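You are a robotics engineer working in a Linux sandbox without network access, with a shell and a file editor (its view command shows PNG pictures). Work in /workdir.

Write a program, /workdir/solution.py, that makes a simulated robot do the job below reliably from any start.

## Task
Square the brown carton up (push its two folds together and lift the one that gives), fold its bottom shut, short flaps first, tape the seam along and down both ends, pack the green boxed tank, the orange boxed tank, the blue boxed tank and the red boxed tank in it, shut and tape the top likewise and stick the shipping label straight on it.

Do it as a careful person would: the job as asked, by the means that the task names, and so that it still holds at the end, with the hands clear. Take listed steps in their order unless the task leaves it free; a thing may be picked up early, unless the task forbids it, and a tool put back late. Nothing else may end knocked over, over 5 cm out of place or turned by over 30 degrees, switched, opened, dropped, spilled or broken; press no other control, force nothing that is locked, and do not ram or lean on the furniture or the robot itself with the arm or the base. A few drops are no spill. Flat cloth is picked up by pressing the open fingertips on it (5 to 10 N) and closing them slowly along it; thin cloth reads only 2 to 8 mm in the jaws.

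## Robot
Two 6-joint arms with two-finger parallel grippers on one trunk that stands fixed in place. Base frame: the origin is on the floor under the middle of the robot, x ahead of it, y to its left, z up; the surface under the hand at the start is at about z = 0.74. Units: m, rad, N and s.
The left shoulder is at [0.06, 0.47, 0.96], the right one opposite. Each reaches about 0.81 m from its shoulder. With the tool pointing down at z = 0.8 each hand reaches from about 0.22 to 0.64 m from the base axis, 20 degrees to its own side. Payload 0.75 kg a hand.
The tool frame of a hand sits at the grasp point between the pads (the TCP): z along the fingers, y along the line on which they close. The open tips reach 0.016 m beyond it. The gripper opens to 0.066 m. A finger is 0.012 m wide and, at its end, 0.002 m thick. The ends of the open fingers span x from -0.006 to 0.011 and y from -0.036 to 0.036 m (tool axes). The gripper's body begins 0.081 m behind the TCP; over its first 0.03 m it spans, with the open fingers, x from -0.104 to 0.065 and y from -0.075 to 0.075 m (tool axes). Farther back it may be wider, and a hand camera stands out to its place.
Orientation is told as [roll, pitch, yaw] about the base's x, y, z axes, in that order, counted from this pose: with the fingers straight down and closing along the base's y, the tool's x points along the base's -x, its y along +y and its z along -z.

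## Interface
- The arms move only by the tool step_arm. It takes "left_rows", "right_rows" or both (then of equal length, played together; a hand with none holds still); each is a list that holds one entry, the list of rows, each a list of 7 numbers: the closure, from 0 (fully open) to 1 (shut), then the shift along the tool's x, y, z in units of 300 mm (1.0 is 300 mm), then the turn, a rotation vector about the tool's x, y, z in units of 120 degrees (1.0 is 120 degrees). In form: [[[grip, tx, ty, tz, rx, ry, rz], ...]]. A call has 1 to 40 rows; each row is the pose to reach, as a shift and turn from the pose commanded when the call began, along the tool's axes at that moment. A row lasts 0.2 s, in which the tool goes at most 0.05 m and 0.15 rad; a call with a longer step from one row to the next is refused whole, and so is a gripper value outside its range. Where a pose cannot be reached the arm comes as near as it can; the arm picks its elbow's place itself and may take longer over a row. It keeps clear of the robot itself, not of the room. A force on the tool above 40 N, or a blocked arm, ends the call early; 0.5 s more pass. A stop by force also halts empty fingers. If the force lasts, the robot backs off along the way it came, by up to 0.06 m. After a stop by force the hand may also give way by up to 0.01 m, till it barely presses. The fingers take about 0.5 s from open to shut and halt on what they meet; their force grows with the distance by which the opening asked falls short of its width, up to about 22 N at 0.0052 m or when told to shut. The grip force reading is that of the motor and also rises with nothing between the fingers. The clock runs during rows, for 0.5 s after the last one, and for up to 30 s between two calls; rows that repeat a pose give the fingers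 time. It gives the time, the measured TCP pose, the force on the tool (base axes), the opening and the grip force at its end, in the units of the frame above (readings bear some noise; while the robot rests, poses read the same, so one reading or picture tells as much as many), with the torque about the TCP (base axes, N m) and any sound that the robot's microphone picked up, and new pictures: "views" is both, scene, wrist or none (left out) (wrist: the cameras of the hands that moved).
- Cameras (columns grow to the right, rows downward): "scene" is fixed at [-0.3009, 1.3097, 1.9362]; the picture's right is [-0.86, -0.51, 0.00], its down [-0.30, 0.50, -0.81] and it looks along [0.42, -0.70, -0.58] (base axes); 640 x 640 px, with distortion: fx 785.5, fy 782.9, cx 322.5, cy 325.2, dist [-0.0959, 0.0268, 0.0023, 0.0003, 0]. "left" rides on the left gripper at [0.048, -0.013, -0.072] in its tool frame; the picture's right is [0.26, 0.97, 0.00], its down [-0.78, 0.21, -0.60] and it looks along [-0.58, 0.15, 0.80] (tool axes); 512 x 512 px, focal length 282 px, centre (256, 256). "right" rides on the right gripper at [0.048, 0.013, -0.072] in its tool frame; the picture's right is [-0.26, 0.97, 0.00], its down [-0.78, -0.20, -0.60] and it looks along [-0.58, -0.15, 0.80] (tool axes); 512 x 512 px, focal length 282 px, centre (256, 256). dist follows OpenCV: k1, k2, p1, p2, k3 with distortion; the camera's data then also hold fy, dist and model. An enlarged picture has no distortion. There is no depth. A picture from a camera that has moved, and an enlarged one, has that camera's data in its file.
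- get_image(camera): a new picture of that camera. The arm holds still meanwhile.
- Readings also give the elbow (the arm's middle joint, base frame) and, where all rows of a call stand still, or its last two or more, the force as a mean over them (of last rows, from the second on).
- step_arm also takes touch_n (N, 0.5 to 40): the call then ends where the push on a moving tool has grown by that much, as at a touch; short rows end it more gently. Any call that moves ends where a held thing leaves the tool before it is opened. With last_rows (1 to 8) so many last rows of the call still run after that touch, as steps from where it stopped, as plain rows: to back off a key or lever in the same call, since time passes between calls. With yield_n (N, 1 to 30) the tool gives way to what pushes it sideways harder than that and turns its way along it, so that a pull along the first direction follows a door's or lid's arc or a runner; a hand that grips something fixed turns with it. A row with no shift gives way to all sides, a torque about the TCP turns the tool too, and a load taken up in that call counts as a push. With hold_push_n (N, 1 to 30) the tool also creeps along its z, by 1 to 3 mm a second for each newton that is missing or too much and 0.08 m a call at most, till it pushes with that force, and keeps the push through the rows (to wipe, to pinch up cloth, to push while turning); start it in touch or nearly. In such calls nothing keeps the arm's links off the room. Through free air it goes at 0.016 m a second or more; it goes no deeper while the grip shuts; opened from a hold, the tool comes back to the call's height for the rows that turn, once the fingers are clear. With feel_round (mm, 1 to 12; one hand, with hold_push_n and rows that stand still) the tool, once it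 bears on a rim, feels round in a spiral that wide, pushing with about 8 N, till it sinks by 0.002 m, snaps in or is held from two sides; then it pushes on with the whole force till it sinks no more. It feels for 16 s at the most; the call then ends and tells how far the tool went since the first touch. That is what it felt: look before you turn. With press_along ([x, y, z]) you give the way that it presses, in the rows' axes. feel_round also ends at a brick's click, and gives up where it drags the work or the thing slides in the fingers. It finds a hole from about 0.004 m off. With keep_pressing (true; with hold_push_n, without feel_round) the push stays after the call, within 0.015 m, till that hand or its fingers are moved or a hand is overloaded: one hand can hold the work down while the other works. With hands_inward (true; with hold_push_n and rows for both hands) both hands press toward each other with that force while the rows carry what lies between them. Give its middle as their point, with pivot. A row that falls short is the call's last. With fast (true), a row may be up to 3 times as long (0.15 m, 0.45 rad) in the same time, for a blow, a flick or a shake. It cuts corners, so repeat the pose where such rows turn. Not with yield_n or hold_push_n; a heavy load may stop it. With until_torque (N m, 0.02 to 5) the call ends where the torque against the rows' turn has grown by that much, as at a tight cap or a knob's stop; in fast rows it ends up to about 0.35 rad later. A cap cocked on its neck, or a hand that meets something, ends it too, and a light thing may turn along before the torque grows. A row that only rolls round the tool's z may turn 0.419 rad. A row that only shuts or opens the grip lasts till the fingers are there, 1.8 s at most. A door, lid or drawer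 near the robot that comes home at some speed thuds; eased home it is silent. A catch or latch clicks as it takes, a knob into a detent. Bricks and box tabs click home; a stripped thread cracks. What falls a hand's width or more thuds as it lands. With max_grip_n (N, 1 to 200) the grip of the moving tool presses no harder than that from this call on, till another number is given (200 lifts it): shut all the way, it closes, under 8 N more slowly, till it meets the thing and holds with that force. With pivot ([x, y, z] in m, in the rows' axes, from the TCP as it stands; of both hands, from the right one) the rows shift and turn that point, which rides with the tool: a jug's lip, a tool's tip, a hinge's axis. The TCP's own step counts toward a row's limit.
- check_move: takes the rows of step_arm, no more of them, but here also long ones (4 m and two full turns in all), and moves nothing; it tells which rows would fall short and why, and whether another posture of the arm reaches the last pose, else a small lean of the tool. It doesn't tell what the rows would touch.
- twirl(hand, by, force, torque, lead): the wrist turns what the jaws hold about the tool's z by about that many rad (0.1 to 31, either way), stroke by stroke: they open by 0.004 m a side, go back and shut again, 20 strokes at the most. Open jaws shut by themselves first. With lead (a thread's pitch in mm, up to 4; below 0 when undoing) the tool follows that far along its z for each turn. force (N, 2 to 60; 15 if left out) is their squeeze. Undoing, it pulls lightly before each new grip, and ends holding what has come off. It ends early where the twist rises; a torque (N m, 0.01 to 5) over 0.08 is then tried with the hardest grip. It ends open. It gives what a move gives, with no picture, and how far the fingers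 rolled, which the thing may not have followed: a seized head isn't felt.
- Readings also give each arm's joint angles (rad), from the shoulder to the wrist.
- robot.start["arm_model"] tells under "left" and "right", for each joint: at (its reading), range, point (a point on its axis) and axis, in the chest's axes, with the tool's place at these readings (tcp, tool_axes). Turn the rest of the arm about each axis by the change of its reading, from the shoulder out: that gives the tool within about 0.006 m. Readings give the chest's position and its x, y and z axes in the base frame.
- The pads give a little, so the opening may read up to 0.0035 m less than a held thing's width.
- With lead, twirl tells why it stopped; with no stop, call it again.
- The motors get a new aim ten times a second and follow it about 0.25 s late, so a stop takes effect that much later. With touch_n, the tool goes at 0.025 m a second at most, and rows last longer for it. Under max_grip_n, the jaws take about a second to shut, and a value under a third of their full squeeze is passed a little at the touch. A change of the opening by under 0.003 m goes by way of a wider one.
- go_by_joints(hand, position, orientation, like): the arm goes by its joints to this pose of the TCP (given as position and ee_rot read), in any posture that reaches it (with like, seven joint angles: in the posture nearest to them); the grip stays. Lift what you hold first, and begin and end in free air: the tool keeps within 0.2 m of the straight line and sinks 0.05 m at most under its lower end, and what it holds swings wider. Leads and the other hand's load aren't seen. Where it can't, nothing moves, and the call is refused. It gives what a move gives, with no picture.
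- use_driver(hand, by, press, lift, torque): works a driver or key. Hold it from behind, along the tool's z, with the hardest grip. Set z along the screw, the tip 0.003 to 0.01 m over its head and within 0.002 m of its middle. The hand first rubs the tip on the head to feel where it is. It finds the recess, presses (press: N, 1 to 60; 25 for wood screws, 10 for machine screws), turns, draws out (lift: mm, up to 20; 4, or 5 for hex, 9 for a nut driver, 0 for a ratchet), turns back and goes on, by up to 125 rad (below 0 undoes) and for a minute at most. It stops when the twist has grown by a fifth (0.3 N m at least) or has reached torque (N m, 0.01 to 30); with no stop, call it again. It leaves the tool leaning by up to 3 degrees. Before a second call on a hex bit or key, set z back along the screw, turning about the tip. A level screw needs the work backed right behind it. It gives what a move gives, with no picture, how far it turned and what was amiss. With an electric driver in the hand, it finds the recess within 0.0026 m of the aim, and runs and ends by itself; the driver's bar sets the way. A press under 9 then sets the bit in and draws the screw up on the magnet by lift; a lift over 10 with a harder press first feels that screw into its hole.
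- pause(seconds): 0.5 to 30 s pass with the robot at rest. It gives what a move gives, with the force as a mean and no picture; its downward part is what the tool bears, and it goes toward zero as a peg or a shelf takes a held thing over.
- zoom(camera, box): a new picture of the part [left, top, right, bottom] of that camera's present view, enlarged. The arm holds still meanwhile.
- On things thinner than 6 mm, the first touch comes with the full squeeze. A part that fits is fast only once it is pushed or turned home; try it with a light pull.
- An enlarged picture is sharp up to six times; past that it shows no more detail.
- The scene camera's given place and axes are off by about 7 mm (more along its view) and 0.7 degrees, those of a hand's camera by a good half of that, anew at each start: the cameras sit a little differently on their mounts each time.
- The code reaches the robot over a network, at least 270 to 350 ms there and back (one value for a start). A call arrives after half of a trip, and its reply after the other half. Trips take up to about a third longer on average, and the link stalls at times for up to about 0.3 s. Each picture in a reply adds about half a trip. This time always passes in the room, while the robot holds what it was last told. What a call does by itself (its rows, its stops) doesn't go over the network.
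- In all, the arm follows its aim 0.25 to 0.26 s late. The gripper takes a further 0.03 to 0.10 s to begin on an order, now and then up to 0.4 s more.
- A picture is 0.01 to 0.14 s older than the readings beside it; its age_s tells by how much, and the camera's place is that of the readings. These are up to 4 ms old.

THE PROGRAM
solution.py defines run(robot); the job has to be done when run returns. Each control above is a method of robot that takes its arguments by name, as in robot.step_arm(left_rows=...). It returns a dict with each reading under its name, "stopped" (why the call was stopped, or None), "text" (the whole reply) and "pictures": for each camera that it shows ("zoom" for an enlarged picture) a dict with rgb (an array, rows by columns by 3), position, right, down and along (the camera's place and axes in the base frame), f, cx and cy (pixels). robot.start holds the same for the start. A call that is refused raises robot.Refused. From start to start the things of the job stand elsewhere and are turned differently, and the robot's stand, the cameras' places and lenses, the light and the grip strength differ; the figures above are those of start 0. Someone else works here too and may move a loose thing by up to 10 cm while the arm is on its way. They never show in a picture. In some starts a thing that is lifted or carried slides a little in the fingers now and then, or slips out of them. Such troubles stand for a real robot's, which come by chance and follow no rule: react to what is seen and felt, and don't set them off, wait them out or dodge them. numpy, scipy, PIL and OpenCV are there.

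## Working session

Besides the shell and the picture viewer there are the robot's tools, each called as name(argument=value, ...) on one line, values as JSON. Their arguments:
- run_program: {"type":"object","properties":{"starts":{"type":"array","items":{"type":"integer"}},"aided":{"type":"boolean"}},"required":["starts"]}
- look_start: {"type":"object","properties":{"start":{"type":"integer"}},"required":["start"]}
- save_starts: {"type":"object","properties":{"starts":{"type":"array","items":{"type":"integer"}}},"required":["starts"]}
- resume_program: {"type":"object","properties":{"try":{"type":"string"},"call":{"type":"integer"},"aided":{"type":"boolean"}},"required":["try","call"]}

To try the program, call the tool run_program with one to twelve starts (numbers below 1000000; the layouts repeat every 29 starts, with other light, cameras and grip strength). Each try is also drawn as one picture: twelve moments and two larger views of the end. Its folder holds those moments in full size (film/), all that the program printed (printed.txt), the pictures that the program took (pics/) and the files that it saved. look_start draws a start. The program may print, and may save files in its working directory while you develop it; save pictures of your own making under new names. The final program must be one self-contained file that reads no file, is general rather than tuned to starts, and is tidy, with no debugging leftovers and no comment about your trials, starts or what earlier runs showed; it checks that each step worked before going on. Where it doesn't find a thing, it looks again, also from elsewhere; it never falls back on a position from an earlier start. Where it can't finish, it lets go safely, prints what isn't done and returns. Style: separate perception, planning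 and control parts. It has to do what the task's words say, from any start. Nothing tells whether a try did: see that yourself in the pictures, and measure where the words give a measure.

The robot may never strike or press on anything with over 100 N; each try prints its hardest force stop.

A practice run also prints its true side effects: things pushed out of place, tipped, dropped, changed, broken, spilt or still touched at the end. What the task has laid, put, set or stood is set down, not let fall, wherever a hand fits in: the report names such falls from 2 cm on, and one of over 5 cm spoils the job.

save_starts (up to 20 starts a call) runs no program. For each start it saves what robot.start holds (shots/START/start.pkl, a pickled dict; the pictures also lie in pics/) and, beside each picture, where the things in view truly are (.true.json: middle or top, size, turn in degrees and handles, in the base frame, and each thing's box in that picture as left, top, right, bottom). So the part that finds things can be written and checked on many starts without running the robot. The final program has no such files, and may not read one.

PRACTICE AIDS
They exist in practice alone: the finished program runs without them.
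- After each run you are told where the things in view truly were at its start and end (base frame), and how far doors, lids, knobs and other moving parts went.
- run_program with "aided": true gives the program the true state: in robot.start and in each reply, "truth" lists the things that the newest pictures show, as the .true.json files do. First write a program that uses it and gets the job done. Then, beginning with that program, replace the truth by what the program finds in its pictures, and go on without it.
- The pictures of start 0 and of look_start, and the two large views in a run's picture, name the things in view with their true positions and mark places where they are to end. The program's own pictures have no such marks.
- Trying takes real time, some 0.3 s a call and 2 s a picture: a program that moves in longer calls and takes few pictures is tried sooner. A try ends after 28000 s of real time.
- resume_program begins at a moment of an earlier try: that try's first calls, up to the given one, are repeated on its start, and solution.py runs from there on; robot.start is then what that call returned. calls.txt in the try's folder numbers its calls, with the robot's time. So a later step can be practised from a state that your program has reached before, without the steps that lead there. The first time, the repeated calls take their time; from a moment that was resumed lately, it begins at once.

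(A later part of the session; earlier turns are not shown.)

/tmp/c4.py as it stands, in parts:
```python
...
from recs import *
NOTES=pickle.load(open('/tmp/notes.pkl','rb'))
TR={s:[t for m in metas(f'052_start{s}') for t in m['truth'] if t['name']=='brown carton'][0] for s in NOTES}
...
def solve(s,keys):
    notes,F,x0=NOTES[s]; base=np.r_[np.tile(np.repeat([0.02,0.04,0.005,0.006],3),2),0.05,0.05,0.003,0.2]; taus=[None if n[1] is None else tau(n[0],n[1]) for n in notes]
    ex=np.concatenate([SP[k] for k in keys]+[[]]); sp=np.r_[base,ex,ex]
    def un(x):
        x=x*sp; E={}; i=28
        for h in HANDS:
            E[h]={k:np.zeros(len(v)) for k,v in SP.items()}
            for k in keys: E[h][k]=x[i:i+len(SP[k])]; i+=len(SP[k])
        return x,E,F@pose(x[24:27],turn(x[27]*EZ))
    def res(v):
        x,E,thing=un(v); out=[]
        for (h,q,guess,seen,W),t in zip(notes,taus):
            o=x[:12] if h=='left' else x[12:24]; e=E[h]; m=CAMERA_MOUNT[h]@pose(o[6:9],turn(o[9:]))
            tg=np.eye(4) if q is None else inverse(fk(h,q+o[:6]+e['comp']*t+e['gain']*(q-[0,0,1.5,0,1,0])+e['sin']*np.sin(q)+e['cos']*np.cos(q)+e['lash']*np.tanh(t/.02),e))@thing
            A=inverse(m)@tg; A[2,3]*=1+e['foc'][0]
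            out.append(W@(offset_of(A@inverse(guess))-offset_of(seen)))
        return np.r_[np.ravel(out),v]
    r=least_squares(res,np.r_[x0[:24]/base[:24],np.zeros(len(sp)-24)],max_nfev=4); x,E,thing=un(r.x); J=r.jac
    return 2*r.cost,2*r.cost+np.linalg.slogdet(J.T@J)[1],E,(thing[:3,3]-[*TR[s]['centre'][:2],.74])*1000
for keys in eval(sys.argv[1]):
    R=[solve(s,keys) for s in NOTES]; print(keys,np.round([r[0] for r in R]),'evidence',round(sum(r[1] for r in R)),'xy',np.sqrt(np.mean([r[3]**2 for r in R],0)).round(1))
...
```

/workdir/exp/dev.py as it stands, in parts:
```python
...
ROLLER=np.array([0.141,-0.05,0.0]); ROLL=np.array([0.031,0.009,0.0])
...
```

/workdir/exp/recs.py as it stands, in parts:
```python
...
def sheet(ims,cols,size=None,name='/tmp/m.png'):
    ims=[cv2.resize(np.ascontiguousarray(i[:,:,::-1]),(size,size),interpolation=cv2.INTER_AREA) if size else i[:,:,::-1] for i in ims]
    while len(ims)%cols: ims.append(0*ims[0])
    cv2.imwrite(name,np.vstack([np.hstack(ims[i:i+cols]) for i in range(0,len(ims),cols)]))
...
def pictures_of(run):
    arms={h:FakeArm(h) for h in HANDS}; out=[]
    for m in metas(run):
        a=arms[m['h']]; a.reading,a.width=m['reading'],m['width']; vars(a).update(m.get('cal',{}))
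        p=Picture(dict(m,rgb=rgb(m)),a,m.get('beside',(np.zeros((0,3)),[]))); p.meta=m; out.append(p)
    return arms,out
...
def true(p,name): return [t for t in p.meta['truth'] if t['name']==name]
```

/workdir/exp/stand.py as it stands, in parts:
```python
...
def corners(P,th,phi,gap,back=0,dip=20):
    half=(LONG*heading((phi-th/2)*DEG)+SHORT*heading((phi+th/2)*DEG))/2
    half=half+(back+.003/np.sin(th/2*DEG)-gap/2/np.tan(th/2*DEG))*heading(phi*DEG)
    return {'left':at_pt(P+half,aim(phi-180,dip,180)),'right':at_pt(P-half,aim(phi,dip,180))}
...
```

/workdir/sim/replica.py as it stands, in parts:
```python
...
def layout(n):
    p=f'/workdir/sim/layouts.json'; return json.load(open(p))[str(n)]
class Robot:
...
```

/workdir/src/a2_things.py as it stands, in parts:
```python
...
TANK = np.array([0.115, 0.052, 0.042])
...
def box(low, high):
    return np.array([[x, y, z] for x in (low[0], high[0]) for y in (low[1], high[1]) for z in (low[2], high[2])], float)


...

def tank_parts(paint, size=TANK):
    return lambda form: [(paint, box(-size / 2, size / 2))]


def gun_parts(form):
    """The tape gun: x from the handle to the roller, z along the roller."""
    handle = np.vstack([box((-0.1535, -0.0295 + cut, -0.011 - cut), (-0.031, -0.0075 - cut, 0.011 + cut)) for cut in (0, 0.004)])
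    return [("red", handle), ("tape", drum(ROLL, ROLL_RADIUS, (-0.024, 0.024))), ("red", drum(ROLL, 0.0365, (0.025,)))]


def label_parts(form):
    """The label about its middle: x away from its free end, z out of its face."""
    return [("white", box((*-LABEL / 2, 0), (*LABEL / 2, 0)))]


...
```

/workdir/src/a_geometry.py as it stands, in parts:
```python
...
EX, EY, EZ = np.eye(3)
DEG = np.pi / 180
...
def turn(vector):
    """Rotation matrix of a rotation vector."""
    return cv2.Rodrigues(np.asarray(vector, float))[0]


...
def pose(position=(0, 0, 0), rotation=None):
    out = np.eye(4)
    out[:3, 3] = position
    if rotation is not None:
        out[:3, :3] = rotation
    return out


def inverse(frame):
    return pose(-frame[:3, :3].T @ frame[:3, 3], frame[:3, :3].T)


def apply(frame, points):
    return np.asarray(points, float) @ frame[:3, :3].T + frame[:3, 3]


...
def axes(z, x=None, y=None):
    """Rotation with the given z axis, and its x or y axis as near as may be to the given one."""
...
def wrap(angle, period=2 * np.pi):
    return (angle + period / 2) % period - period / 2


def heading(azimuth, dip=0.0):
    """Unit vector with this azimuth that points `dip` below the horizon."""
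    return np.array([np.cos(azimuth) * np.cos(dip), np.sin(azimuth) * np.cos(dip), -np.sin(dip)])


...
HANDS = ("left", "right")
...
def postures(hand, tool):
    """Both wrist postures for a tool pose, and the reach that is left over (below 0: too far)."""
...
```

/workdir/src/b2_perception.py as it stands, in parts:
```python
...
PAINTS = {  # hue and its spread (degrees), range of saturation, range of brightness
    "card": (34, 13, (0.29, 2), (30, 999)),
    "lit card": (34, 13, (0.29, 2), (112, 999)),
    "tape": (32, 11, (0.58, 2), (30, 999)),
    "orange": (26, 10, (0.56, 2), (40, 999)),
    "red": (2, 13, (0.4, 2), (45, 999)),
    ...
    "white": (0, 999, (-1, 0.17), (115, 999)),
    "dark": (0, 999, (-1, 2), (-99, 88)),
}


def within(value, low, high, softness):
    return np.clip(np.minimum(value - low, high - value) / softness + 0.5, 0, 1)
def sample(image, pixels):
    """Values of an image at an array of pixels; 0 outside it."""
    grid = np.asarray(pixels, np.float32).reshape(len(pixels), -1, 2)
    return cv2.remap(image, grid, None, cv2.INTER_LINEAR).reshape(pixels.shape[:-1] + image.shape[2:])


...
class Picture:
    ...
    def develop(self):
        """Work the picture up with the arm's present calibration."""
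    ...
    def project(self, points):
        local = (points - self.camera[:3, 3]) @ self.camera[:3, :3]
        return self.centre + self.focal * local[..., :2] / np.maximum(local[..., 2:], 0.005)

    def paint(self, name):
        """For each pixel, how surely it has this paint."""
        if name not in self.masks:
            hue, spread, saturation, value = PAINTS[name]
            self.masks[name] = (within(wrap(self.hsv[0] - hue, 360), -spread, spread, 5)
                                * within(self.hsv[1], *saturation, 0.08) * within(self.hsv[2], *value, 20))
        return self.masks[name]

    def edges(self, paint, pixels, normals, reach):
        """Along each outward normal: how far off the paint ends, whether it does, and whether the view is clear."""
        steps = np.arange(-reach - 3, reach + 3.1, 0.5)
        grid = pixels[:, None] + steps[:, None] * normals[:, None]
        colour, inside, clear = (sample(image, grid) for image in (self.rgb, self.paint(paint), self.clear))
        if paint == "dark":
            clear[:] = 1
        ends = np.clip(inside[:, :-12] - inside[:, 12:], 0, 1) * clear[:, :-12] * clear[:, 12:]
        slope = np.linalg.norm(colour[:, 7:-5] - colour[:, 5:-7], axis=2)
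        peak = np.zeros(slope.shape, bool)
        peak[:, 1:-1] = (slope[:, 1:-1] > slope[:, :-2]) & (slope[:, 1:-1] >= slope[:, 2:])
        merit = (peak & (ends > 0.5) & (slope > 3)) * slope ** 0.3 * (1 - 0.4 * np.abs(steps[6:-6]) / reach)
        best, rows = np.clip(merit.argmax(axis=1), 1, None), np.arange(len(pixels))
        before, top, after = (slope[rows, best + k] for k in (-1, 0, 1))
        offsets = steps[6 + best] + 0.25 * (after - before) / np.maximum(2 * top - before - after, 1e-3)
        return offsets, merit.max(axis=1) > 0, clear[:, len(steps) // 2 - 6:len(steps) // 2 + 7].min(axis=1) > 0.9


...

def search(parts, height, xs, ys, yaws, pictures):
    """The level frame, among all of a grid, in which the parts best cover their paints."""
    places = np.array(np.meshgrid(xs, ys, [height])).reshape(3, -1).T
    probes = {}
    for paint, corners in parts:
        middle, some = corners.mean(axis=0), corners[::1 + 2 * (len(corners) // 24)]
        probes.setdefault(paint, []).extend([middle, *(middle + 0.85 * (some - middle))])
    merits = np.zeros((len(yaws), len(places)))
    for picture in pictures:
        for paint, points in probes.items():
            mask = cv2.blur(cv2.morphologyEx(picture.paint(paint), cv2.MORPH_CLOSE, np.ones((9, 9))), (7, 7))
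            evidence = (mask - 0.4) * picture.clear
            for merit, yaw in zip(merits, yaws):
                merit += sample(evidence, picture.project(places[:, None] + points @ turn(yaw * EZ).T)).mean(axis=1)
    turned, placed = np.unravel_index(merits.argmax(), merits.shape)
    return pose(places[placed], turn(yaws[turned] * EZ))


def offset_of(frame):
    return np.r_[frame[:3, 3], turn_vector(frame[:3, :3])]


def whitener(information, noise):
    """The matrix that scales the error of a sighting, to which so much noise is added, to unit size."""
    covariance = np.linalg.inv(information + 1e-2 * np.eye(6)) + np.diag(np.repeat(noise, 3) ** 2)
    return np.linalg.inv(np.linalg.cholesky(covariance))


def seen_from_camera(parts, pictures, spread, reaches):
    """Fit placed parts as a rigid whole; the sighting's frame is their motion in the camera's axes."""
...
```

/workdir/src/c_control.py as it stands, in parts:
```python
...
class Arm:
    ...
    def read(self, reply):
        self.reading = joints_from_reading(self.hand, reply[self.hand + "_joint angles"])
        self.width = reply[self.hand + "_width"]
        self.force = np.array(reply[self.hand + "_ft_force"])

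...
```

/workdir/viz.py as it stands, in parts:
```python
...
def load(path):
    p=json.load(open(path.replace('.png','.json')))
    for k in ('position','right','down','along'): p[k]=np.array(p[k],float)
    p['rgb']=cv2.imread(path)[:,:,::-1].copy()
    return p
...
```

```bash
cd /workdir && python3 - <<'E'
s=open('src/b2_perception.py').read()
a=s.index('    "orange": (26'); b=s.index('    "white"')
s=s[:a]+'    "plastic": (2, 13, (0.4, 2), (45, 999)),\n'+s[b:]
s=s.replace('''(-99, 88)),
}
''','''(-99, 88)),
}
TANK_TOPS = {  # hue, its spread and the least chroma of each tank's lit face
    "green": (102, 30, 17), "orange": (29, 10, 84), "blue": (218, 14, 35), "red": (5, 13, 55)}
''')
s=s.replace('''        if name not in self.masks:
            hue, spread, saturation, value = PAINTS[name]
''','''        if name in TANK_TOPS and name not in self.masks:
            self.masks[name] = self.lit_faces(*TANK_TOPS[name])
        if name not in self.masks:
            hue, spread, saturation, value = PAINTS[name]
''')
s=s.replace('''    def edges(self''','''    def lit_faces(self, hue, spread, least):
        """The most colourful faces of a hue, with their print filled in."""
        chroma = self.hsv[1] * self.hsv[2] * (np.abs(wrap(self.hsv[0] - hue, 360)) < spread)
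        lit = chroma > np.maximum(least, 0.68 * cv2.dilate(cv2.blur(chroma, (3, 3)), np.ones((91, 91))))
        lit = cv2.morphologyEx(cv2.medianBlur(lit.astype(np.uint8), 3), cv2.MORPH_CLOSE, np.ones((7, 7)))
        for contour in cv2.findContours(lit, cv2.RETR_EXTERNAL, cv2.CHAIN_APPROX_SIMPLE)[0]:
            cv2.fillConvexPoly(lit, cv2.convexHull(contour), 1)
        return lit.astype(np.float32)

    def edges(self''')
a=s.index('def search('); b=s.index('def offset_of')
s=s[:a]+'''def probes(parts, paint):
    """Points on the parts of a paint, and a ring of points round their top."""
    own = [corners[::1 + 2 * (len(corners) // 24)] for name, corners in parts if name == paint]
    inside = [part.mean(axis=0) + share * (part - part.mean(axis=0)) for part in own for share in (0.45, 0.85)]
    low, high = np.vstack(own).min(axis=0), np.vstack(own).max(axis=0)
    ring = [(low + share * (high - low)) * along + beyond * (1 - along - EZ) + high * EZ
            for share in (0.1, 0.5, 0.9) for along in (EX, EY) for beyond in (low - 0.01, high + 0.01)]
    return np.unique(np.vstack(inside).round(3), axis=0)[::1 + len(own) // 4], np.array(ring)


def search(parts, height, xs, ys, yaws, pictures):
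    """The level frame, among all of a grid, in which the parts best cover their paints."""
    places = np.array(np.meshgrid(xs, ys, [height])).reshape(3, -1).T
    merits = np.zeros((len(yaws), len(places)))
    for paint in {name for name, _ in parts}:
        for picture in pictures:
            mask = cv2.blur(cv2.morphologyEx(picture.paint(paint), cv2.MORPH_CLOSE, np.ones((7, 7))), (7, 7))
            evidence = (mask - 0.4) * picture.clear
            for points, weight in zip(probes(parts, paint), (1, -0.6)):
                for merit, yaw in zip(merits, yaws):
                    merit += weight * sample(evidence, picture.project(places[:, None] + points @ turn(yaw * EZ).T)).mean(axis=1)
    turned, placed = np.unravel_index(merits.argmax(), merits.shape)
    return pose(places[placed], turn(yaws[turned] * EZ))


'''+s[b:]
open('src/b2_perception.py','w').write(s)
s=open('src/a2_things.py').read()
s=s.replace('''def tank_parts(paint, size=TANK):
    return lambda form: [(paint, box(-size / 2, size / 2))]''','''def tank_parts(paint):
    """The model of a boxed tank's upper face, about the middle of the box."""
    return lambda form: [(paint, box(TANK * (-0.5, -0.5, 0.5), TANK / 2))]''').replace('("red", handle)','("plastic", handle)').replace('("red", drum','("plastic", drum')
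open('src/a2_things.py','w').write(s)
E
python3 /tmp/t2.py
```

```text
0 [-5  1] 0.2 0.00/0 | [-5  2] 0.3 0.92/160 | [-6  1] 0.7 0.94/222 | [-7  2] 0.3 0.96/96 | [-7  1] 0.4 0.97/78 | G[94 17] 4.3 0.16/41 | L[-4  1] -0.1 0.74/119 1
1 [10 -8] -0.9 0.00/0 | [12 -7] -1.0 0.73/137 | [14 -6] -0.4 0.80/171 | [10 -8] -3.4 0.79/98 | [12 -7] -4.7 0.83/76 | G[  9 -11] -1.0 0.74/206 | L[  0 -12] -1.4 0.81/116 1
2 [7 3] 0.3 0.00/0 | [5 4] 0.1 0.97/171 | [4 2] 0.2 0.87/167 | [4 4] 0.7 0.97/94 | [3 4] 1.4 0.95/97 | G[15  4] 0.5 0.75/168 | L[10  2] 0.8 0.78/112 1
3 [6 0] -0.0 0.00/0 | [2 2] 0.3 0.79/141 | [ 1 -1] -0.5 0.83/172 | [-1  1] -0.5 0.98/101 | [-1  1] -1.0 0.94/101 | G[12  0] -0.3 0.75/198 | L[5 0] -0.2 0.80/117 1
4 [1 3] -0.1 0.00/0 | [-2  4] -0.3 0.87/145 | [-1  4] -0.2 0.77/163 | [-4  5] -0.3 0.96/55 | [-4  5] -0.2 0.95/106 | G[9 3] -0.5 0.79/246 | L[ 8 14] -17.0 0.17/22 1
5 [6 2] 0.7 0.00/0 | [5 3] 0.2 0.79/138 | [4 1] -0.2 0.59/127 | [2 5] 0.1 0.86/83 | [-1  3] 1.0 0.81/92 | G[12  1] 0.0 0.64/184 | L[10  1] 0.5 0.60/115 1
6 [-3  1] 0.1 0.00/0 | [-4  2] 0.8 0.94/173 | [-4  3] 0.6 0.85/103 | [-6  3] 0.6 1.00/85 | [-7  3] 0.1 0.95/103 | G[3 1] 0.1 0.67/197 | L[-84  47] 5.0 0.14/17 1
8 [-4 -3] -0.0 0.00/0 | [-9  0] -0.6 0.78/88 | [-9  0] 0.1 0.68/133 | [-16   2] -1.4 0.63/69 | [-14   0] -1.0 0.78/98 | G[-2 -4] -0.2 0.74/192 | L[-146   53] -9.6 0.13/7 1
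```

```bash
cd /workdir && cat > /tmp/c5.py <<'E'
import sys,time; sys.path.insert(0,'exp')
from recs import *
CAL=pickle.load(open('sim/cal.pkl','rb')); NOTES=pickle.load(open('/tmp/notes.pkl','rb')); OUT={}
for s in CAL:
    arms,P=pictures_of(f'052_start{s}')
    for h in HANDS: vars(arms[h]).update(CAL[s][h])
    for p in P: p.develop()
    T=lambda n:[t for p in P for t in true(p,n)]
    c=T('brown carton')[0]; C=pose([*c['centre'][:2],.74],turn(EZ*(c['yaw']+90)*DEG)); D=NOTES[s][1]@inverse(C)
    things={'carton':C}; notes=[(*n,'carton') for n in NOTES[s][0]]
    for p in P:
        cand=[(col,tank_parts(col)(0),pose(t['centre'],turn(EZ*t['yaw']*DEG))) for t in true(p,'boxed tank') for col in TANK_PAINTS]
        cand+=[('gun',gun_parts(0)[2:],pose(t['centre'],turn(EZ*t['yaw']*DEG))) for t in true(p,'red tape gun')]+[('label',label_parts(0),pose(t['centre'],turn(EZ*(t['yaw']+90)*DEG))) for t in true(p,'shipping label')]
        for n,parts,F in cand:
            seen=seen_from_camera([(a,apply(D@F,k)) for a,k in parts],[p],(.006,.01),(10,6,3,2))
            if seen.support>.7 and seen.count>20: things[n]=F; notes.append((p.arm.hand,p.reading,inverse(p.camera)@D@F,seen.frame,whitener(seen.information/16,(.0007,.002)),n))
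    print(s,{n:sum(k[-1]==n for k in notes) for n in things}); OUT[s]=(notes,things,NOTES[s][2])
pickle.dump(OUT,open('/tmp/notes2.pkl','wb'))
E
python3 /tmp/c5.py; python3 - <<'E'
s=open('/tmp/c4.py').read()
s=s.replace('/tmp/notes.pkl','/tmp/notes2.pkl').replace("0.05,0.05,0.003,0.2]","[.02]*3,TILT,TILT,.03,np.tile([.001,.001,.0007,.005],7)]").replace("i=28","i=58")
s=s.replace("F@pose(x[24:27],turn(x[27]*EZ))","{n:pose(x[24:27],turn(x[27:30]))@T@pose(d[:3],turn(d[3]*EZ)) for (n,T),d in zip(F.items(),x[30:58].reshape(7,4))}")
s=s.replace("(h,q,guess,seen,W),t","(h,q,guess,seen,W,n),t").replace("e))@thing","e))@thing[n]").replace("(thing[:3,3]-[*TR[s]['centre'][:2],.74])*1000","x[24:30]*1000")
s=s.replace("for keys in eval","for TILT,*keys in eval").replace("    for k in keys:\n        for h","    if not keys: print(np.array([r[3] for r in R]).round(1).T)\n    for k in keys:\n        for h")
open('/tmp/c6.py','w').write(s)
E
timeout 560 python3 /tmp/c6.py "[[1e-5],[.01],[.01,'base'],[.01,'foc']]" > /tmp/o1 & timeout 560 python3 /tmp/c6.py "[[1e-5,'tilt'],[.01,'comp'],[.01,'len'],[.01,'lash']]" > /tmp/o2; wait; cat /tmp/o1 /tmp/o2
```

```text
0 {'carton': 24, 'green': 6, 'orange': 4, 'blue': 5, 'red': 3, 'gun': 3, 'label': 2}
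1 {'carton': 24, 'green': 9, 'blue': 5, 'orange': 4, 'red': 2, 'gun': 4, 'label': 3}
2 {'carton': 24, 'green': 7, 'blue': 5, 'orange': 4, 'red': 2, 'gun': 2, 'label': 3}
3 {'carton': 24, 'green': 10, 'blue': 4, 'red': 4, 'orange': 3, 'gun': 4, 'label': 2}
4 {'carton': 24, 'blue': 4, 'red': 4, 'green': 3, 'orange': 2, 'gun': 4, 'label': 1}
5 {'carton': 24, 'green': 8, 'blue': 4, 'orange': 4, 'red': 2, 'gun': 3, 'label': 3}
6 {'carton': 24, 'blue': 6, 'green': 3, 'orange': 2, 'red': 3, 'gun': 3, 'label': 1}
8 {'carton': 24, 'green': 7, 'blue': 4, 'orange': 3, 'red': 2, 'gun': 2, 'label': 2}
[] [ 92.  93.  95.  80. 103. 116.  79. 104.] evidence 2161 xy [6.1 1.1 2.3 0.  0.  7.3]
[[ -4.6  10.1   7.6   5.2   1.8   7.7  -2.2  -4.9]
 [ -0.1  -1.1   0.1  -1.8   0.1  -1.   -0.4  -1.8]
 [  0.5  -1.3  -0.8  -2.4  -1.8  -2.7  -1.3  -4.6]
 [ -0.   -0.   -0.   -0.   -0.    0.   -0.   -0. ]
 [ -0.   -0.   -0.   -0.   -0.    0.   -0.    0. ]
 [  2.9 -16.7   5.7   3.2   5.2   7.4   3.4   0.6]]
[] [ 76.  77.  76.  74.  90. 115.  77.  95.] evidence 2139 xy [8.5 2.6 2.4 2.5 4.6 7.6]
[[  1.8  15.   14.7   5.    5.3   6.2  -2.   -6.1]
 [ -0.9  -2.9  -0.   -4.1  -2.5  -0.2  -1.4  -4.5]
 [ -1.6  -2.4  -3.   -1.7  -2.5  -2.3  -1.1  -3.5]
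 [ -1.2  -2.6  -0.3  -3.1  -3.5   1.2  -1.7  -3.9]
 [ -7.1  -5.6  -8.    0.3  -4.1   1.7  -0.3   1.3]
 [  1.7 -18.6   4.9   2.2   3.3   8.    2.4  -0.8]]
['base'] [ 73.  72.  72.  65.  89. 109.  75.  91.] evidence 2153 xy [8.3 2.4 2.3 2.5 4.5 5.3]
     base left [0.1 0.5 0.2] [1.1 1.2 1. ]
     base right [-0.4 -0.3 -0. ] [0.9 1.2 1. ]
['foc'] [ 74.  75.  74.  72.  86. 110.  72.  93.] evidence 2152 xy [8.5 2.7 2.4 2.6 4.6 7.3]
     foc left [-1.8] [4.7]
     foc right [0.9] [2.5]
['tilt'] [ 75.  76.  75.  69.  82. 114.  77.  94.] evidence 2151 xy [6.  0.8 2.3 0.  0.  7.4]
     tilt left [0.9 1. ] [2.5 5. ]
     tilt right [1.8 3.9] [1.7 4.2]
['comp'] [ 69.  65.  69.  61.  79. 108.  75.  77.] evidence 2213 xy [8.6 1.9 1.8 1.9 4.7 7.3]
     comp left [-0.   0.6  0.6  1.7 -4.4 -0.7] [0.  0.3 1.  4.  5.3 6.3]
     comp right [ 0.   0.3 -0.5 -0.4  1.8  0.9] [0.  0.2 0.8 2.5 7.7 3.1]
['len'] [ 70.  60.  68.  64.  81. 110.  72.  71.] evidence 2144 xy [8.  1.8 1.5 2.  4.5 7.2]
     len left [-0.  -3.  -6.7  0.  -0.  -6. ] [0.  2.2 1.6 0.  0.  6.6]
     len right [ 0.   0.3 -2.6  0.   0.  -2.8] [0.  2.4 1.9 0.  0.  3.3]
['lash'] [ 70.  67.  70.  62.  82. 110.  74.  83.] evidence 2195 xy [8.4 2.1 2.3 2.3 4.6 7.3]
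     lash left [-0.  -0.   0.   0.1 -1.5 -0.4] [0.  0.3 0.2 1.6 1.1 1.9]
     lash right [ 0.   0.1 -0.  -0.4  0.8 -0.1] [0.  0.3 0.4 1.2 1.8 0.9]
```

```bash
cd /workdir && cat > /tmp/l1.py <<'E'
import sys; sys.path.insert(0,'exp')
from recs import *
L=json.load(open('sim/layouts.json')); ims=[]
for k,l in L.items():
    im=np.full((250,480,3),255,np.uint8); P=lambda p:np.round(np.c_[(.56-np.array(p)[:,1])*400,(.85-np.array(p)[:,0])*400]).astype(np.int32)
    def rect(c,yaw,lo,hi,col): cv2.fillConvexPoly(im,P(apply(pose([*c[:2],0],turn(EZ*yaw*DEG)),[[lo[0],lo[1],0],[hi[0],lo[1],0],[hi[0],hi[1],0],[lo[0],hi[1],0]])),col)
    rect(l['room'],0,(.24,-.53),(.78,.5),(215,220,230)); rect(l['room'],0,(.587,.05),(.72,.47),(240,240,200))
    c,y=l['carton']; rect(c,y+90,(-.13,-.285),(.13,.125),(200,160,100)); rect(c,y+90,(-.025,.125),(.025,.195),(120,120,120)); rect(c,y+90,(-.025,-.335),(.025,-.285),(120,120,120))
    for n,(c,y) in l['tanks'].items(): rect(c,y,(-.0575,-.026),(.0575,.026),dict(green=(0,140,0),orange=(255,140,0),blue=(0,0,220),red=(200,0,0))[n])
    c,y=l['gun']; rect(c,y,(-.153,-.03),(-.03,-.007),(255,0,0)); cv2.circle(im,P([np.add(c,ROLL)])[0].tolist(),21,(180,100,0),-1); rect(c,y,(.08,-.06),(.15,-.02),(0,0,0))
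    c,y=l['label']; rect(c,y+90,(-.033,-.06),(.085,.06),(50,50,50)); rect(c,y+90,(-.057,-.038),(.057,.038),(250,250,250))
    cv2.polylines(im,[P(apply(pose([.41,-.05,0],turn(EZ*50*DEG)),[[.083,.128,0],[-.083,.128,0],[-.083,-.128,0],[.083,-.128,0]]))],True,(0,0,0))
    cv2.putText(im,k,(3,14),0,.5,(0,0,0)); ims.append(im)
sheet(ims,3)
E
python3 /tmp/l1.py
```

```text
(no output)
```

View /tmp/m.png

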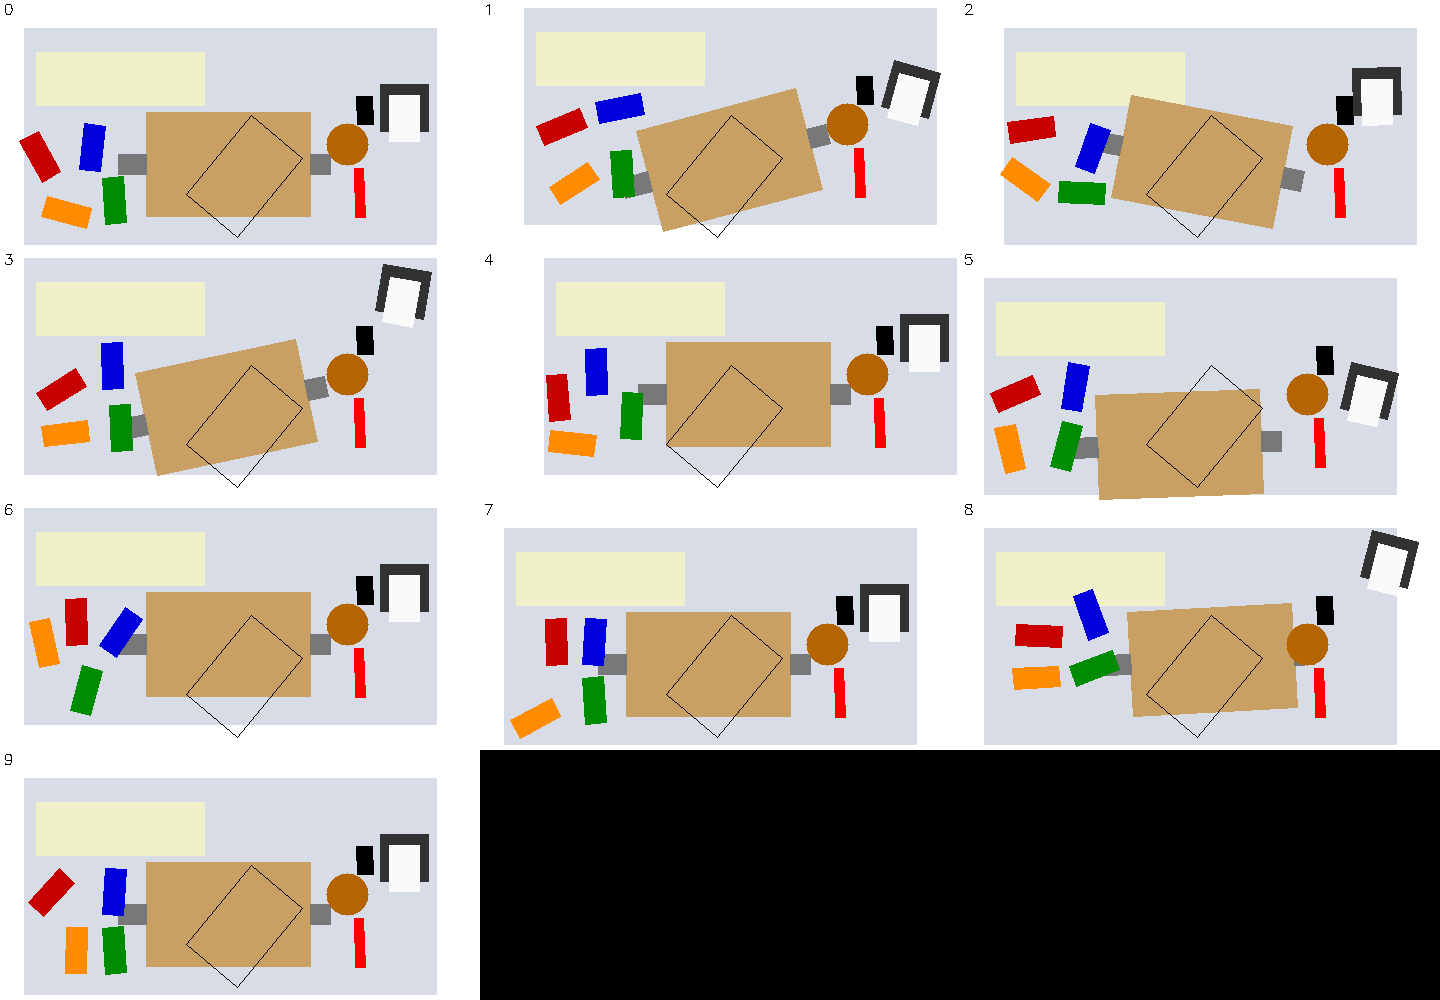

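```bash
cd /workdir && grep -l "extra\['lift'\]" runs/*/solution.py exp/*.py; f=$(grep -l "extra\['lift'\]" runs/*/solution.py | tail -1); grep -n -B8 -A8 "extra\['lift'\]" $f | cut -c1-330; cat exp/lab1.py | cut -c1-300; sed 's/  */ /g' runs/048_start0/log.txt | cut -c1-150 | tail -42
```

```text
runs/040_start0/solution.py
runs/041_start0/solution.py
runs/042_start0/solution.py
runs/043_start0/solution.py
runs/044_start0/solution.py
runs/045_start0/solution.py
runs/046_start0/solution.py
runs/047_start0/solution.py
runs/048_start0/solution.py
711-def take_gun(g,blocks):
712-    h='right'; t=tr(g,'red tape gun') or dict(centre=[.459,-.316,.769],yaw=2); G0=pose(t['centre'],turn(EZ*t['yaw']*DEG)); g.extra['G0']=G0
713-    T=G0@GRIP; g.move({},opening={h:.05}); g.travel(h,shifted(T,.05*EZ),blocks); g.move({h:T},speed=.06); g.settle(h); g.move({},opening={h:0})
714-    G=inverse(GRIP); R1=gun_rot(180,80); path=[shifted(T,[0,.03,.002])]; grip=path[0][:3,3]
715-    for s in np.linspace(0,1,11)[1:]:
716-        R=blend(G0,pose((0,0,0),R1),s)[:3,:3]; F=pose(grip-R@GRIP[:3,3]+[0.08*s,0.01*min(1,2*s),0],R)
717-        F[2,3]+=0.74-apply(F,GUNPTS)[:,2].min()+max(0,s-0.65)*0.1
718-        path.append(F@GRIP)
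719:    g[h].load=(0.33,apply(G,[0.02,-0.01,0])); g[h].cargo=np.c_[apply(G,GUNBALLS[:,:3]),GUNBALLS[:,3]]; g.extra['lift']=[T]+path
720-    g.move({h:path},spin=0.5); gst(g,'up')
721-def gun_at(N,y,z,psi,x=0): R=gun_rot(90,psi); return N@pose(np.array([x,y,z])-R@ROLLER,R)@GRIP
722-def hold(N,x,y,z,dip=60,az=-90): return N@at_pt([x,y,z],aim(az,dip),[.008,0,.016])
723-
724-def flip(g,h):
725-    q=g[h].aim; s=np.sign(q[4]); a=np.r_[q[:3],0,.3*s,q[3]+q[5]]; b=a*[1,1,1,1,-1,1]
726-    g.move({h:[forward(h,x) for x in np.r_[joint_line(q,a,.015),joint_line(a,b,.015)]]}); log('flip',(b/DEG).round(),(g[h].aim/DEG).round(),(g[h].q/DEG).round()); gst(g,'flipped')
727-def stroke(g,N,top):
def lab(g,tag):
    t=tr(g,'shipping label') or {}; f=tr(g,'label feeder') or {}
    pickle.dump(dict(n=g.robot.n,arms={h:vars(a) for h,a in g.arms.items()},extra=g.extra),MARKS); MARKS.flush()
    log(g.robot.n,tag,'label',mm(t.get('centre',[0])),t.get('yaw'),t.get('tilt'),t.get('size'),'feeder',mm(f.get('centre',[0])),'tip',mm(apply(g['right'].tool,[.003,0,.016])),g['right'].width,g['right'].force.round())
def run(robot):
  g=begin(robot); h='right'
  try:
    t=tr(g,'shipping label'); F=pose(t['centre'],turn(EZ*(t['yaw']+90)*DEG))
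    g.travel('left',ASIDE,ROOM); g.move({},opening={h:.016})
    P=lambda x,z,dip=20,az=-35: F@at_pt([x,0.0,z],aim(az,dip,-90))
    S=lambda: shot(g,apply(g[h].tool,[0,0,.05]),.22)
    g.travel(h,P(-.075,0),ROOM[:3]); g.settle(h); lab(g,'before'); look(g,h)
    g.move({h:P(-.045,0)},speed=.03); g.settle(h); lab(g,'in'); S(); look(g,h)
    g.move({},opening={h:0}); lab(g,'shut'); S()
    g.move({h:P(-.06,.02)},speed=.03); lab(g,'up'); S()
    g.move({h:P(-.09,.06)},speed=.03); lab(g,'up'); S()
    g.move({h:P(-.1,.14)},speed=.05); lab(g,'up'); S(); look(g,h)
  except Exception: log(traceback.format_exc(limit=-2))
regrip [-3 -2 0] [-0.3 1.5 -1.4]
107 [145 -12] 12 [ 0 142 -9] [ -2 143 -10] [-6 -2] 0.0218 
108 [140 -12] 12 [ -2 141 -14] [ -3 141 -14] [ 7 -7] 0.0218 
109 [140 -12] 12 [ -1 143 -16] [ -1 142 -15] [ 8 -6] 0.0218 
110 [140 -12] 12 [ 2 142 -19] [ 2 139 -13] [10 -6] 0.0222 rip
111 [140 -12] 12 [ 3 141 -38] [ 1 131 -16] [ 6 -6] 0.0237 rip
112 [140 -12] 12 [ 3 143 -52] [ 2 122 -14] [ 8 -6] 0.025 rip
113 [140 -20] 12 [ 3 143 -56] [ 2 122 -17] [ 5 -2] 0.025 
114 [140 -30] 12 [ 5 143 -65] [ 2 120 -27] [ 6 -2] 0.025 
115 [140 -40] 12 [ 4 143 -76] [ 3 121 -36] [ 5 -1] 0.025 
116 [140 -50] 12 [ 4 143 -86] [ 3 120 -46] [ 2 -1] 0.0253 
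117 [140 -60] 12 [ 6 143 -96] [ 4 120 -55] [ 2 -1] 0.0253 
118 [140 -70] 12 [ 6 141 -104] [ 4 119 -67] [ 0 -1] 0.0253 
119 [142 -60] 30 [ 3 176 -91] [ 3 143 -61] [ 5 -8] 0.0253 
120 [144 -60] 45 [ 4 184 -84] [ 2 144 -63] [ 5 -7] 0.0253 
121 [144 -60] 55 [ 4 190 -76] [ 3 147 -61] [ 5 -7] 0.0253 
122 [146 -60] 65 [ 6 189 -68] [ 3 149 -61] [ 4 -6] 0.025 
123 [150 -60] 75 [ 6 198 -57] [ 4 159 -58] [ 4 -3] 0.0246 
124 [200 -55] 60 [ 9 235 -63] [ 4 204 -54] [-5 -3] 0.024 snap
127 284s shot th 87.6 90 - 90 90 | - - - - [466 20 871] 142.0 90
None
129 286s shot th 87.6 - - 90 90 | - - - - [466 20 871] 142.0 90
```

```bash
cd /workdir && cat > /tmp/k1.py <<'E'
import sys; sys.path.insert(0,'exp')
from recs import *
def aim(az,dip,roll=0): return axes(heading(az*DEG,dip*DEG),x=heading(az*DEG,(dip+90)*DEG))@turn(EZ*roll*DEG)
def at_pt(P,R,pt=(0.003,0,0.016)): return pose(np.asarray(P)-R@np.asarray(pt),R)
def gun_rot(az,psi):
    t=heading(az*DEG); x=-(np.cos(psi*DEG)*t+np.sin(psi*DEG)*EZ); return axes(np.cross(EZ,t),x=x)
GRIP=at_pt([-.04,-.0185,-.013],aim(0,56,180))
def gun_at(N,y,z,psi,x=0): R=gun_rot(90,psi); return N@pose(np.array([x,y,z])-R@ROLLER,R)@GRIP
def spot(x,y,az,z=0): return pose([x,y,z],turn(EZ*(az-90)*DEG))
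def sh(tag,T,h='right'):
    b,sp=postures(h,T); print(tag,*[(q/DEG).round().astype(int) for q in b],round(sp,3),(T[:3,3]*1000).round())
if __name__=='__main__':
  G0=pose([.459,-.316,.769]); sh('pick',G0@GRIP)
  for az,psi in((180,0),(180,40),(180,80),(150,80),(150,110)):
    R=gun_rot(az,psi); sh((az,psi),pose(np.array([.58,-.34,.755])-R@ROLLER,R)@GRIP)
  for x,top in((.41,.925),(.48,.847)):
    N=spot(x,-.05,140,top)
    for k in((-.18,-.05,140),(-.14,0,140),(-.11,.012,95),(0,.012,90),(.122,.012,45),(.14,-.05,30),(.15,-.055,80),(.23,-.055,60)): sh(k,gun_at(N,*k))
E
python3 /tmp/k1.py
```

```text
pick [  30   22  138 -122   19  -32] [ 30  22 138  58 -19 148] 0.332 [ 408. -334.  768.]
(180, 0) [ -9  56 136 115  95  79] [  -9   56  136  -65  -95 -101] 0.327 [ 388. -339.  787.]
(180, 40) [ -6  18 130  96  61 160] [ -6  18 130 -84 -61 -20] 0.296 [ 453. -339.  903.]
(180, 80) [  -4   35   77   59   76 -119] [  -4   35   77 -121  -76   61] 0.097 [ 578. -339.  950.]
(150, 80) [   0   21  101   73   45 -115] [   0   21  101 -107  -45   65] 0.175 [ 579. -338.  950.]
(150, 110) [ -8  50  54  61  75 -74] [  -8   50   54 -119  -75  106] 0.042 [ 663. -386.  925.]
(-0.18, -0.05, 140) [  2  55  43  70  74 -37] [   2   55   43 -110  -74  143] 0.023 [ 677. -272.  975.]
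(-0.14, 0, 140) [  4  44  54  70  71 -36] [   4   44   54 -110  -71  144] 0.042 [ 647. -247. 1025.]
(-0.11, 0.012, 95) [ 27  11  80  35  41 -37] [  27   11   80 -145  -41  143] 0.105 [ 532. -151. 1126.]
(0, 0.012, 90) [46  5 88  7 32 -8] [  46    5   88 -173  -32  172] 0.13 [ 435.  -69. 1129.]
(0.122, 0.012, 45) [ 90  29  65 -66  66  33] [  90   29   65  114  -66 -147] 0.065 [ 230.  103. 1095.]
(0.14, -0.05, 30) [ 96  45  59 -77  73  36] [  96   45   59  103  -73 -144] 0.052 [188. 138. 998.]
(0.15, -0.055, 80) [ 74  13  89 -48  35  49] [  74   13   89  132  -35 -131] 0.134 [ 294.   49. 1065.]
(0.23, -0.055, 60) [ 93  36  58 -59  63  44] [  93   36   58  121  -63 -136] 0.05 [ 182.  143. 1052.]
(-0.18, -0.05, 140) [  1  78  11  68  77 -29] [   1   78   11 -112  -77  151] -0.041 [ 747. -272.  897.]
(-0.14, 0, 140) [  4  73  11  67  77 -24] [   4   73   11 -113  -77  156] -0.014 [ 717. -247.  947.]
(-0.11, 0.012, 95) [ 23  26  73  44  38 -49] [  23   26   73 -136  -38  131] 0.086 [ 602. -151. 1048.]
(0, 0.012, 90) [ 39  17  86  24  23 -28] [  39   17   86 -156  -23  152] 0.125 [ 505.  -69. 1051.]
(0.122, 0.012, 45) [ 82  33  73 -73  54  43] [  82   33   73  107  -54 -137] 0.086 [ 300.  103. 1017.]
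(0.14, -0.05, 30) [ 88  51  63 -83  64  46] [  88   51   63   97  -64 -134] 0.062 [258. 138. 920.]
(0.15, -0.055, 80) [ 66  22  91 -58  22  56] [  66   22   91  122  -22 -124] 0.141 [364.  49. 987.]
(0.23, -0.055, 60) [ 85  39  67 -66  51  53] [  85   39   67  114  -51 -127] 0.07 [252. 143. 974.]
```

```bash
cd /workdir && for r in $(grep -l "released" runs/*/log.txt | tail -4); do echo $r; sed 's/  */ /g' $r | grep -E " th " | cut -c1-125 | awk 'NR<24' ; done | tail -62; sed 's/  */ /g' runs/039_start0/log.txt | cut -c1-150 | tail -15
```

```text
58 117s shot th 87.5 -2 54 -1 66 | - 0 1 0 [338 -90 871] -56.0 90
runs/033_start0/log.txt
19 37s K0 th 21.9 - 0 0 0 | 0 0 0 - [449 75 742] -91.0 0 l[451 181 759] F[-12 10 23] r[ 444 -176 800] F[1 1 2]
20 39s K1 th 28.1 . | 0 0 0 - [452 77 743] -90.0 1 l[452 179 760] F[-2 10 3] r[ 452 -153 815] F[ -5 -11 3]
21 41s 55 th 55.7 . | 0 0 0 - [449 60 784] -91.0 20 l[451 156 849] F[ 0 5 -4] r[ 446 -154 842] F[ 5 -2 -1]
22 43s 80 th 83.3 . | 0 0 0 - [453 43 803] -92.0 29 l[457 144 889] F[1 7 5] r[ 447 -144 872] F[ 1 -4 4]
23 46s 95 th 101.2 . | 0 0 0 - [452 23 809] -91.0 33 l[456 131 898] F[-3 8 4] r[ 448 -136 881] F[-5 -5 4]
24 50s rolled th 108.8 . | 0 0 0 - [364 14 956] -126.0 94 l[456 119 949] F[-4 1 1] r[ 432 -130 947] F[ 5 0 -4]
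25 53s turned th 107.1 0 1 0 0 | 0 0 0 - [332 39 901] -161.0 86 l[465 73 950] F[-7 4 1] r[ 310 -124 951] F[ 3 1 -2]
26 56s down th 109.9 . | -8 0 3 - [338 37 874] -164.0 89 l[470 62 925] F[-7 4 31] r[ 309 -128 865] F[-2 -2 3]
27 57s over th 127.1 . | -21 -2 6 - [333 41 867] -176.0 88 l[471 40 920] F[-9 11 27] r[312 -91 865] F[-4 -4 2]
28 60s released th 100.2 4 0 0 - | -5 -1 1 - [376 54 901] -148.0 77 l[497 127 910] F[-5 4 23] r[ 300 -178 866] F[ 1 1 -5]
30 66s squeezed th 95.2 0 3 0 - | 5 1 1 - [425 -56 904] -72.0 75 l[401 88 896] F[ 2 -2 0] r[ 545 -177 875] F[-5 -2 1]
34 76s aligned th 90.1 -2 1 0 0 | 4 1 -1 - [361 -20 903] -127.0 76 l[463 79 901] F[-3 12 13] r[ 347 -149 873] F[ 2 -2 -5]
runs/034_start0/log.txt
19 37s K0 th 21.9 - 0 0 0 | - 0 0 0 [449 75 742] -91.0 0 l[450 182 759] F[-12 9 22] r[ 444 -176 800] F[1 1 2]
20 39s K1 th 28.8 - 0 0 0 | - 0 0 0 [453 77 743] -90.0 0 l[453 178 761] F[-1 7 2] r[ 451 -152 816] F[ -6 -13 3]
21 41s 50 th 50.1 - 0 0 0 | - 0 0 0 [451 63 779] -91.0 17 l[454 160 840] F[ 0 7 -3] r[ 446 -158 833] F[ 5 -2 0]
22 43s 68 th 70.6 - 0 0 0 | - 0 0 0 [457 49 793] -92.0 24 l[461 154 869] F[ 1 11 5] r[ 450 -156 858] F[ 2 -7 5]
23 45s 76 th 79.6 - 0 0 0 | - 0 0 0 [456 43 799] -92.0 28 l[460 151 878] F[1 7 5] r[ 448 -150 865] F[ 0 -6 4]
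24 48s rolled th 94.5 - 0 0 0 | - 0 0 0 [388 30 883] -110.0 44 l[434 135 957] F[-4 2 0] r[ 420 -141 944] F[-5 -3 0]
25 52s turned th 129.2 -1 0 0 0 | 1 0 - -1 [412 -49 814] -145.0 36 l[471 60 881] F[-6 5 2] r[ 318 -108 879] F[ 2 2 -3]
26 53s over th 135.0 -1 3 -1 0 | 1 0 - -1 [409 -49 813] -153.0 35 l[481 53 880] F[-1 9 0] r[322 -90 878] F[ -7 -10 4]
27 56s released th 58.9 0 1 - 0 | - 0 0 -1 [465 11 759] -131.0 7 l[486 125 878] F[-6 2 0] r[ 306 -173 877] F[ 2 2 -4]
29 59s squeezed th 70.3 - 11 -1 0 | - 2 0 1 [484 -10 748] -72.0 2 l[398 56 883] F[-4 4 0] r[ 550 -181 889] F[ 0 -4 1]
33 67s aligned th 52.2 - 1 -1 0 | - 1 0 1 [428 67 764] -112.0 10 l[430 125 893] F[-7 3 3] r[ 409 -132 870] F[ 2 2 -5]
36 80s ready th 72.6 - 1 -1 - | - 1 0 1 [387 93 742] -132.0 0 l[ 513 213 1005] F[-2 1 0] r[ 460 -173 979] F[-4 -6 -2]
37 83s 45 th 72.6 - 1 -1 - | 1 1 0 1 [387 93 742] -132.0 0 l[495 156 965] F[14 -6 1] r[ 516 -108 972] F[-5 -5 -1]
38 84s 90 th 72.6 - 1 -1 - | 1 1 0 1 [387 93 742] -132.0 0 l[491 158 958] F[14 -6 1] r[ 516 -106 973] F[1 2 1]
39 86s both held th 72.6 - 1 -1 - | 1 1 0 1 [387 93 742] -132.0 0 l[491 158 958] F[13 -6 0] r[ 518 -106 965] F[-4 -4 -1]
40 86s shot th 72.6 - 1 -1 - | 1 1 0 1 [387 93 742] -132.0 0
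42 92s left off th 72.6 - 1 -1 0 | - 1 0 1 [387 93 742] -132.0 0 l[371 122 981] F[ 4 -3 -1] r[ 518 -107 965] F[-3 -2 0]
43 100s 30 th 72.6 - 1 -1 0 | - 1 0 1 [387 93 742] -132.0 0 l[368 116 990] F[-10 6 0] r[ 518 -106 966] F[-2 -2 -1]
44 107s trapped th 72.6 - 1 -1 0 | - 1 0 1 [387 93 742] -132.0 0 l[366 120 990] F[11 -7 -1] r[ 526 -117 959] F[3 2 0]
45 107s shot th 72.6 - 1 -1 0 | - 1 0 1 [387 93 742] -132.0 0
46 111s risen th 72.6 - 1 -1 0 | - 1 0 1 [387 93 742] -132.0 0 l[369 119 984] F[-11 5 -1] r[ 513 -107 980] F[ 4 4 -1]
47 113s right off th 72.6 0 1 -1 0 | - 1 0 - [387 93 742] -132.0 0 l[371 118 979] F[ 2 -2 0] r[ 486 -109 1031] F[ 1 2 -2]
48 118s shut th 72.6 - 1 -1 - | - 1 0 1 [387 93 742] -132.0 0 l[371 113 975] F[ 2 -1 2] r[ 463 -197 930] F[6 5 0]
runs/035_start0/log.txt
19 37s K0 th 21.9 - 0 0 0 | - 0 0 0 [449 75 742] -91.0 0 l[450 182 759] F[-13 9 23] r[ 444 -176 800] F[1 1 2]
20 39s K1 th 28.2 - 0 0 0 | - 0 0 0 [452 77 743] -90.0 1 l[452 179 760] F[-3 8 2] r[ 452 -153 815] F[ -6 -13 2]
21 41s 50 th 50.0 - 0 0 0 | - 0 0 0 [450 62 779] -91.0 17 l[452 159 839] F[ 1 6 -4] r[ 447 -158 833] F[ 6 -1 -1]
22 43s 68 th 70.7 - 0 0 0 | - 0 0 0 [457 49 793] -92.0 24 l[461 154 869] F[ 1 10 5] r[ 450 -155 858] F[ 2 -6 5]
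24 47s 76 th 82.6 - 0 0 0 | - 0 0 0 [454 39 800] -91.0 27 l[458 148 878] F[ 2 2 -3] r[ 450 -149 871] F[ 0 -2 -3]
26 52s rolled th 115.4 - 0 0 0 | - 0 0 0 [313 15 885] -129.0 92 l[412 117 879] F[-5 5 1] r[ 384 -122 881] F[-2 -4 2]
27 54s turned th 120.8 . | - 0 0 0 [330 36 871] -168.0 90 l[467 61 878] F[-6 6 1] r[ 315 -108 877] F[ 2 2 -4]
28 56s over th 134.3 . | 0 0 - 0 [327 30 871] -175.0 90 l[464 40 881] F[-5 5 2] r[320 -88 878] F[-4 -4 3]
29 58s released th 91.9 - 0 0 0 | - 0 0 0 [350 48 871] -155.0 90 l[484 126 879] F[-7 2 2] r[ 303 -173 874] F[ 2 2 -4]
31 62s squeezed th 93.0 . | -2 - 1 - [357 43 871] -155.0 90 l[356 51 880] F[-9 14 7] r[ 433 -107 883] F[ 8 -7 -1]
35 69s aligned th 87.5 . | 0 - 0 - [433 35 871] 156.0 90 l[443 61 880] F[ 6 -4 -3] r[ 345 -140 878] F[ 2 2 -4]
38 84s ready th 87.5 . | - 0 - 0 [433 35 871] 156.0 90 l[261 22 981] F[ 1 -2 2] r[ 558 -108 986] F[-8 -6 -2]
39 87s 45 th 86.3 0 28 0 32 | - 0 - 0 [433 27 871] 158.0 90 l[305 -7 969] F[-6 7 2] r[492 -86 972] F[8 1 0]
40 90s 90 th 87.6 -2 83 -2 86 | - 0 - 0 [431 35 871] 158.0 90 l[331 -11 927] F[0 0 8] r[445 -52 925] F[5 0 6]
41 92s both held th 87.7 -2 90 -2 92 | 1 - 1 - [429 34 871] 158.0 90 l[330 -10 921] F[ 0 -2 4] r[397 -37 895] F[5 8 2]
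42 92s shot th 87.7 -2 90 -2 92 | 1 - 1 - [429 34 871] 158.0 90
44 100s left off th 87.7 -1 89 -1 92 | 1 - 1 - [429 33 871] 158.0 90 l[396 81 994] F[1 0 2] r[397 -38 896] F[3 5 2]
45 102s 30 th 87.6 14 88 -1 91 | 0 - 2 - [431 29 871] 158.0 90 l[381 33 994] F[-4 9 3] r[400 -41 897] F[2 2 3]
46 104s trapped th 92.1 22 88 -1 88 | 0 - 1 - [393 20 871] -178.0 90 l[344 -5 990] F[6 4 0] r[400 -42 896] F[ 0 -3 3]
47 104s shot th 92.1 22 88 -1 88 | 0 - 1 - [393 20 871] -178.0 90
48 108s risen th 89.4 4 60 -1 53 | 0 - - 0 [380 -6 871] -152.0 90 l[327 -30 956] F[2 0 2] r[392 -57 975] F[ 0 0 -3]
49 111s right off th 89.4 4 60 -1 53 | 0 - - 0 [380 -6 871] -152.0 90 l[352 1 937] F[ 0 0 -3] r[ 294 -144 988] F[-1 1 2]
50 115s shut th 89.4 4 60 -1 81 | 0 - - 0 [390 -22 871] -150.0 90 l[353 2 934] F[0 0 1] r[386 -60 932] F[-4 -2 2]
53 123s one shut th 87.6 88 90 -1 90 | 1 - 0 0 [427 32 871] 158.0 90 l[348 -36 930] F[-2 3 4] r[ 381 -75 1033] F[3 4 0]
55 128s let go th 88.1 48 89 -1 85 | 1 - 1 - [423 31 871] 158.0 90 l[392 23 982] F[-2 1 -3] r[ 323 -131 979] F[0 0 2]
56 130s again th 87.6 86 90 -1 89 | 0 - - 0 [422 28 871] 159.0 90 l[382 -5 931] F[2 0 7] r[ 323 -132 978] F[0 1 1]
57 134s shut th 87.6 90 90 78 90 | 18 - 0 0 [435 59 867] 159.0 89 l[379 -5 925] F[-2 3 11] r[362 -42 937] F[-6 -7 12]
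59 140s shot th 87.6 90 90 78 90 | 18 - 0 0 [435 59 867] 159.0 89
60 142s half open th 87.6 53 89 44 89 | 7 - 0 0 [434 54 871] 159.0 90 l[394 27 990] F[-1 0 -2] r[343 -83 990] F[ 4 3 -2]
61 142s shot th 87.6 53 89 44 89 | 7 - 0 0 [434 54 871] 159.0 90
```

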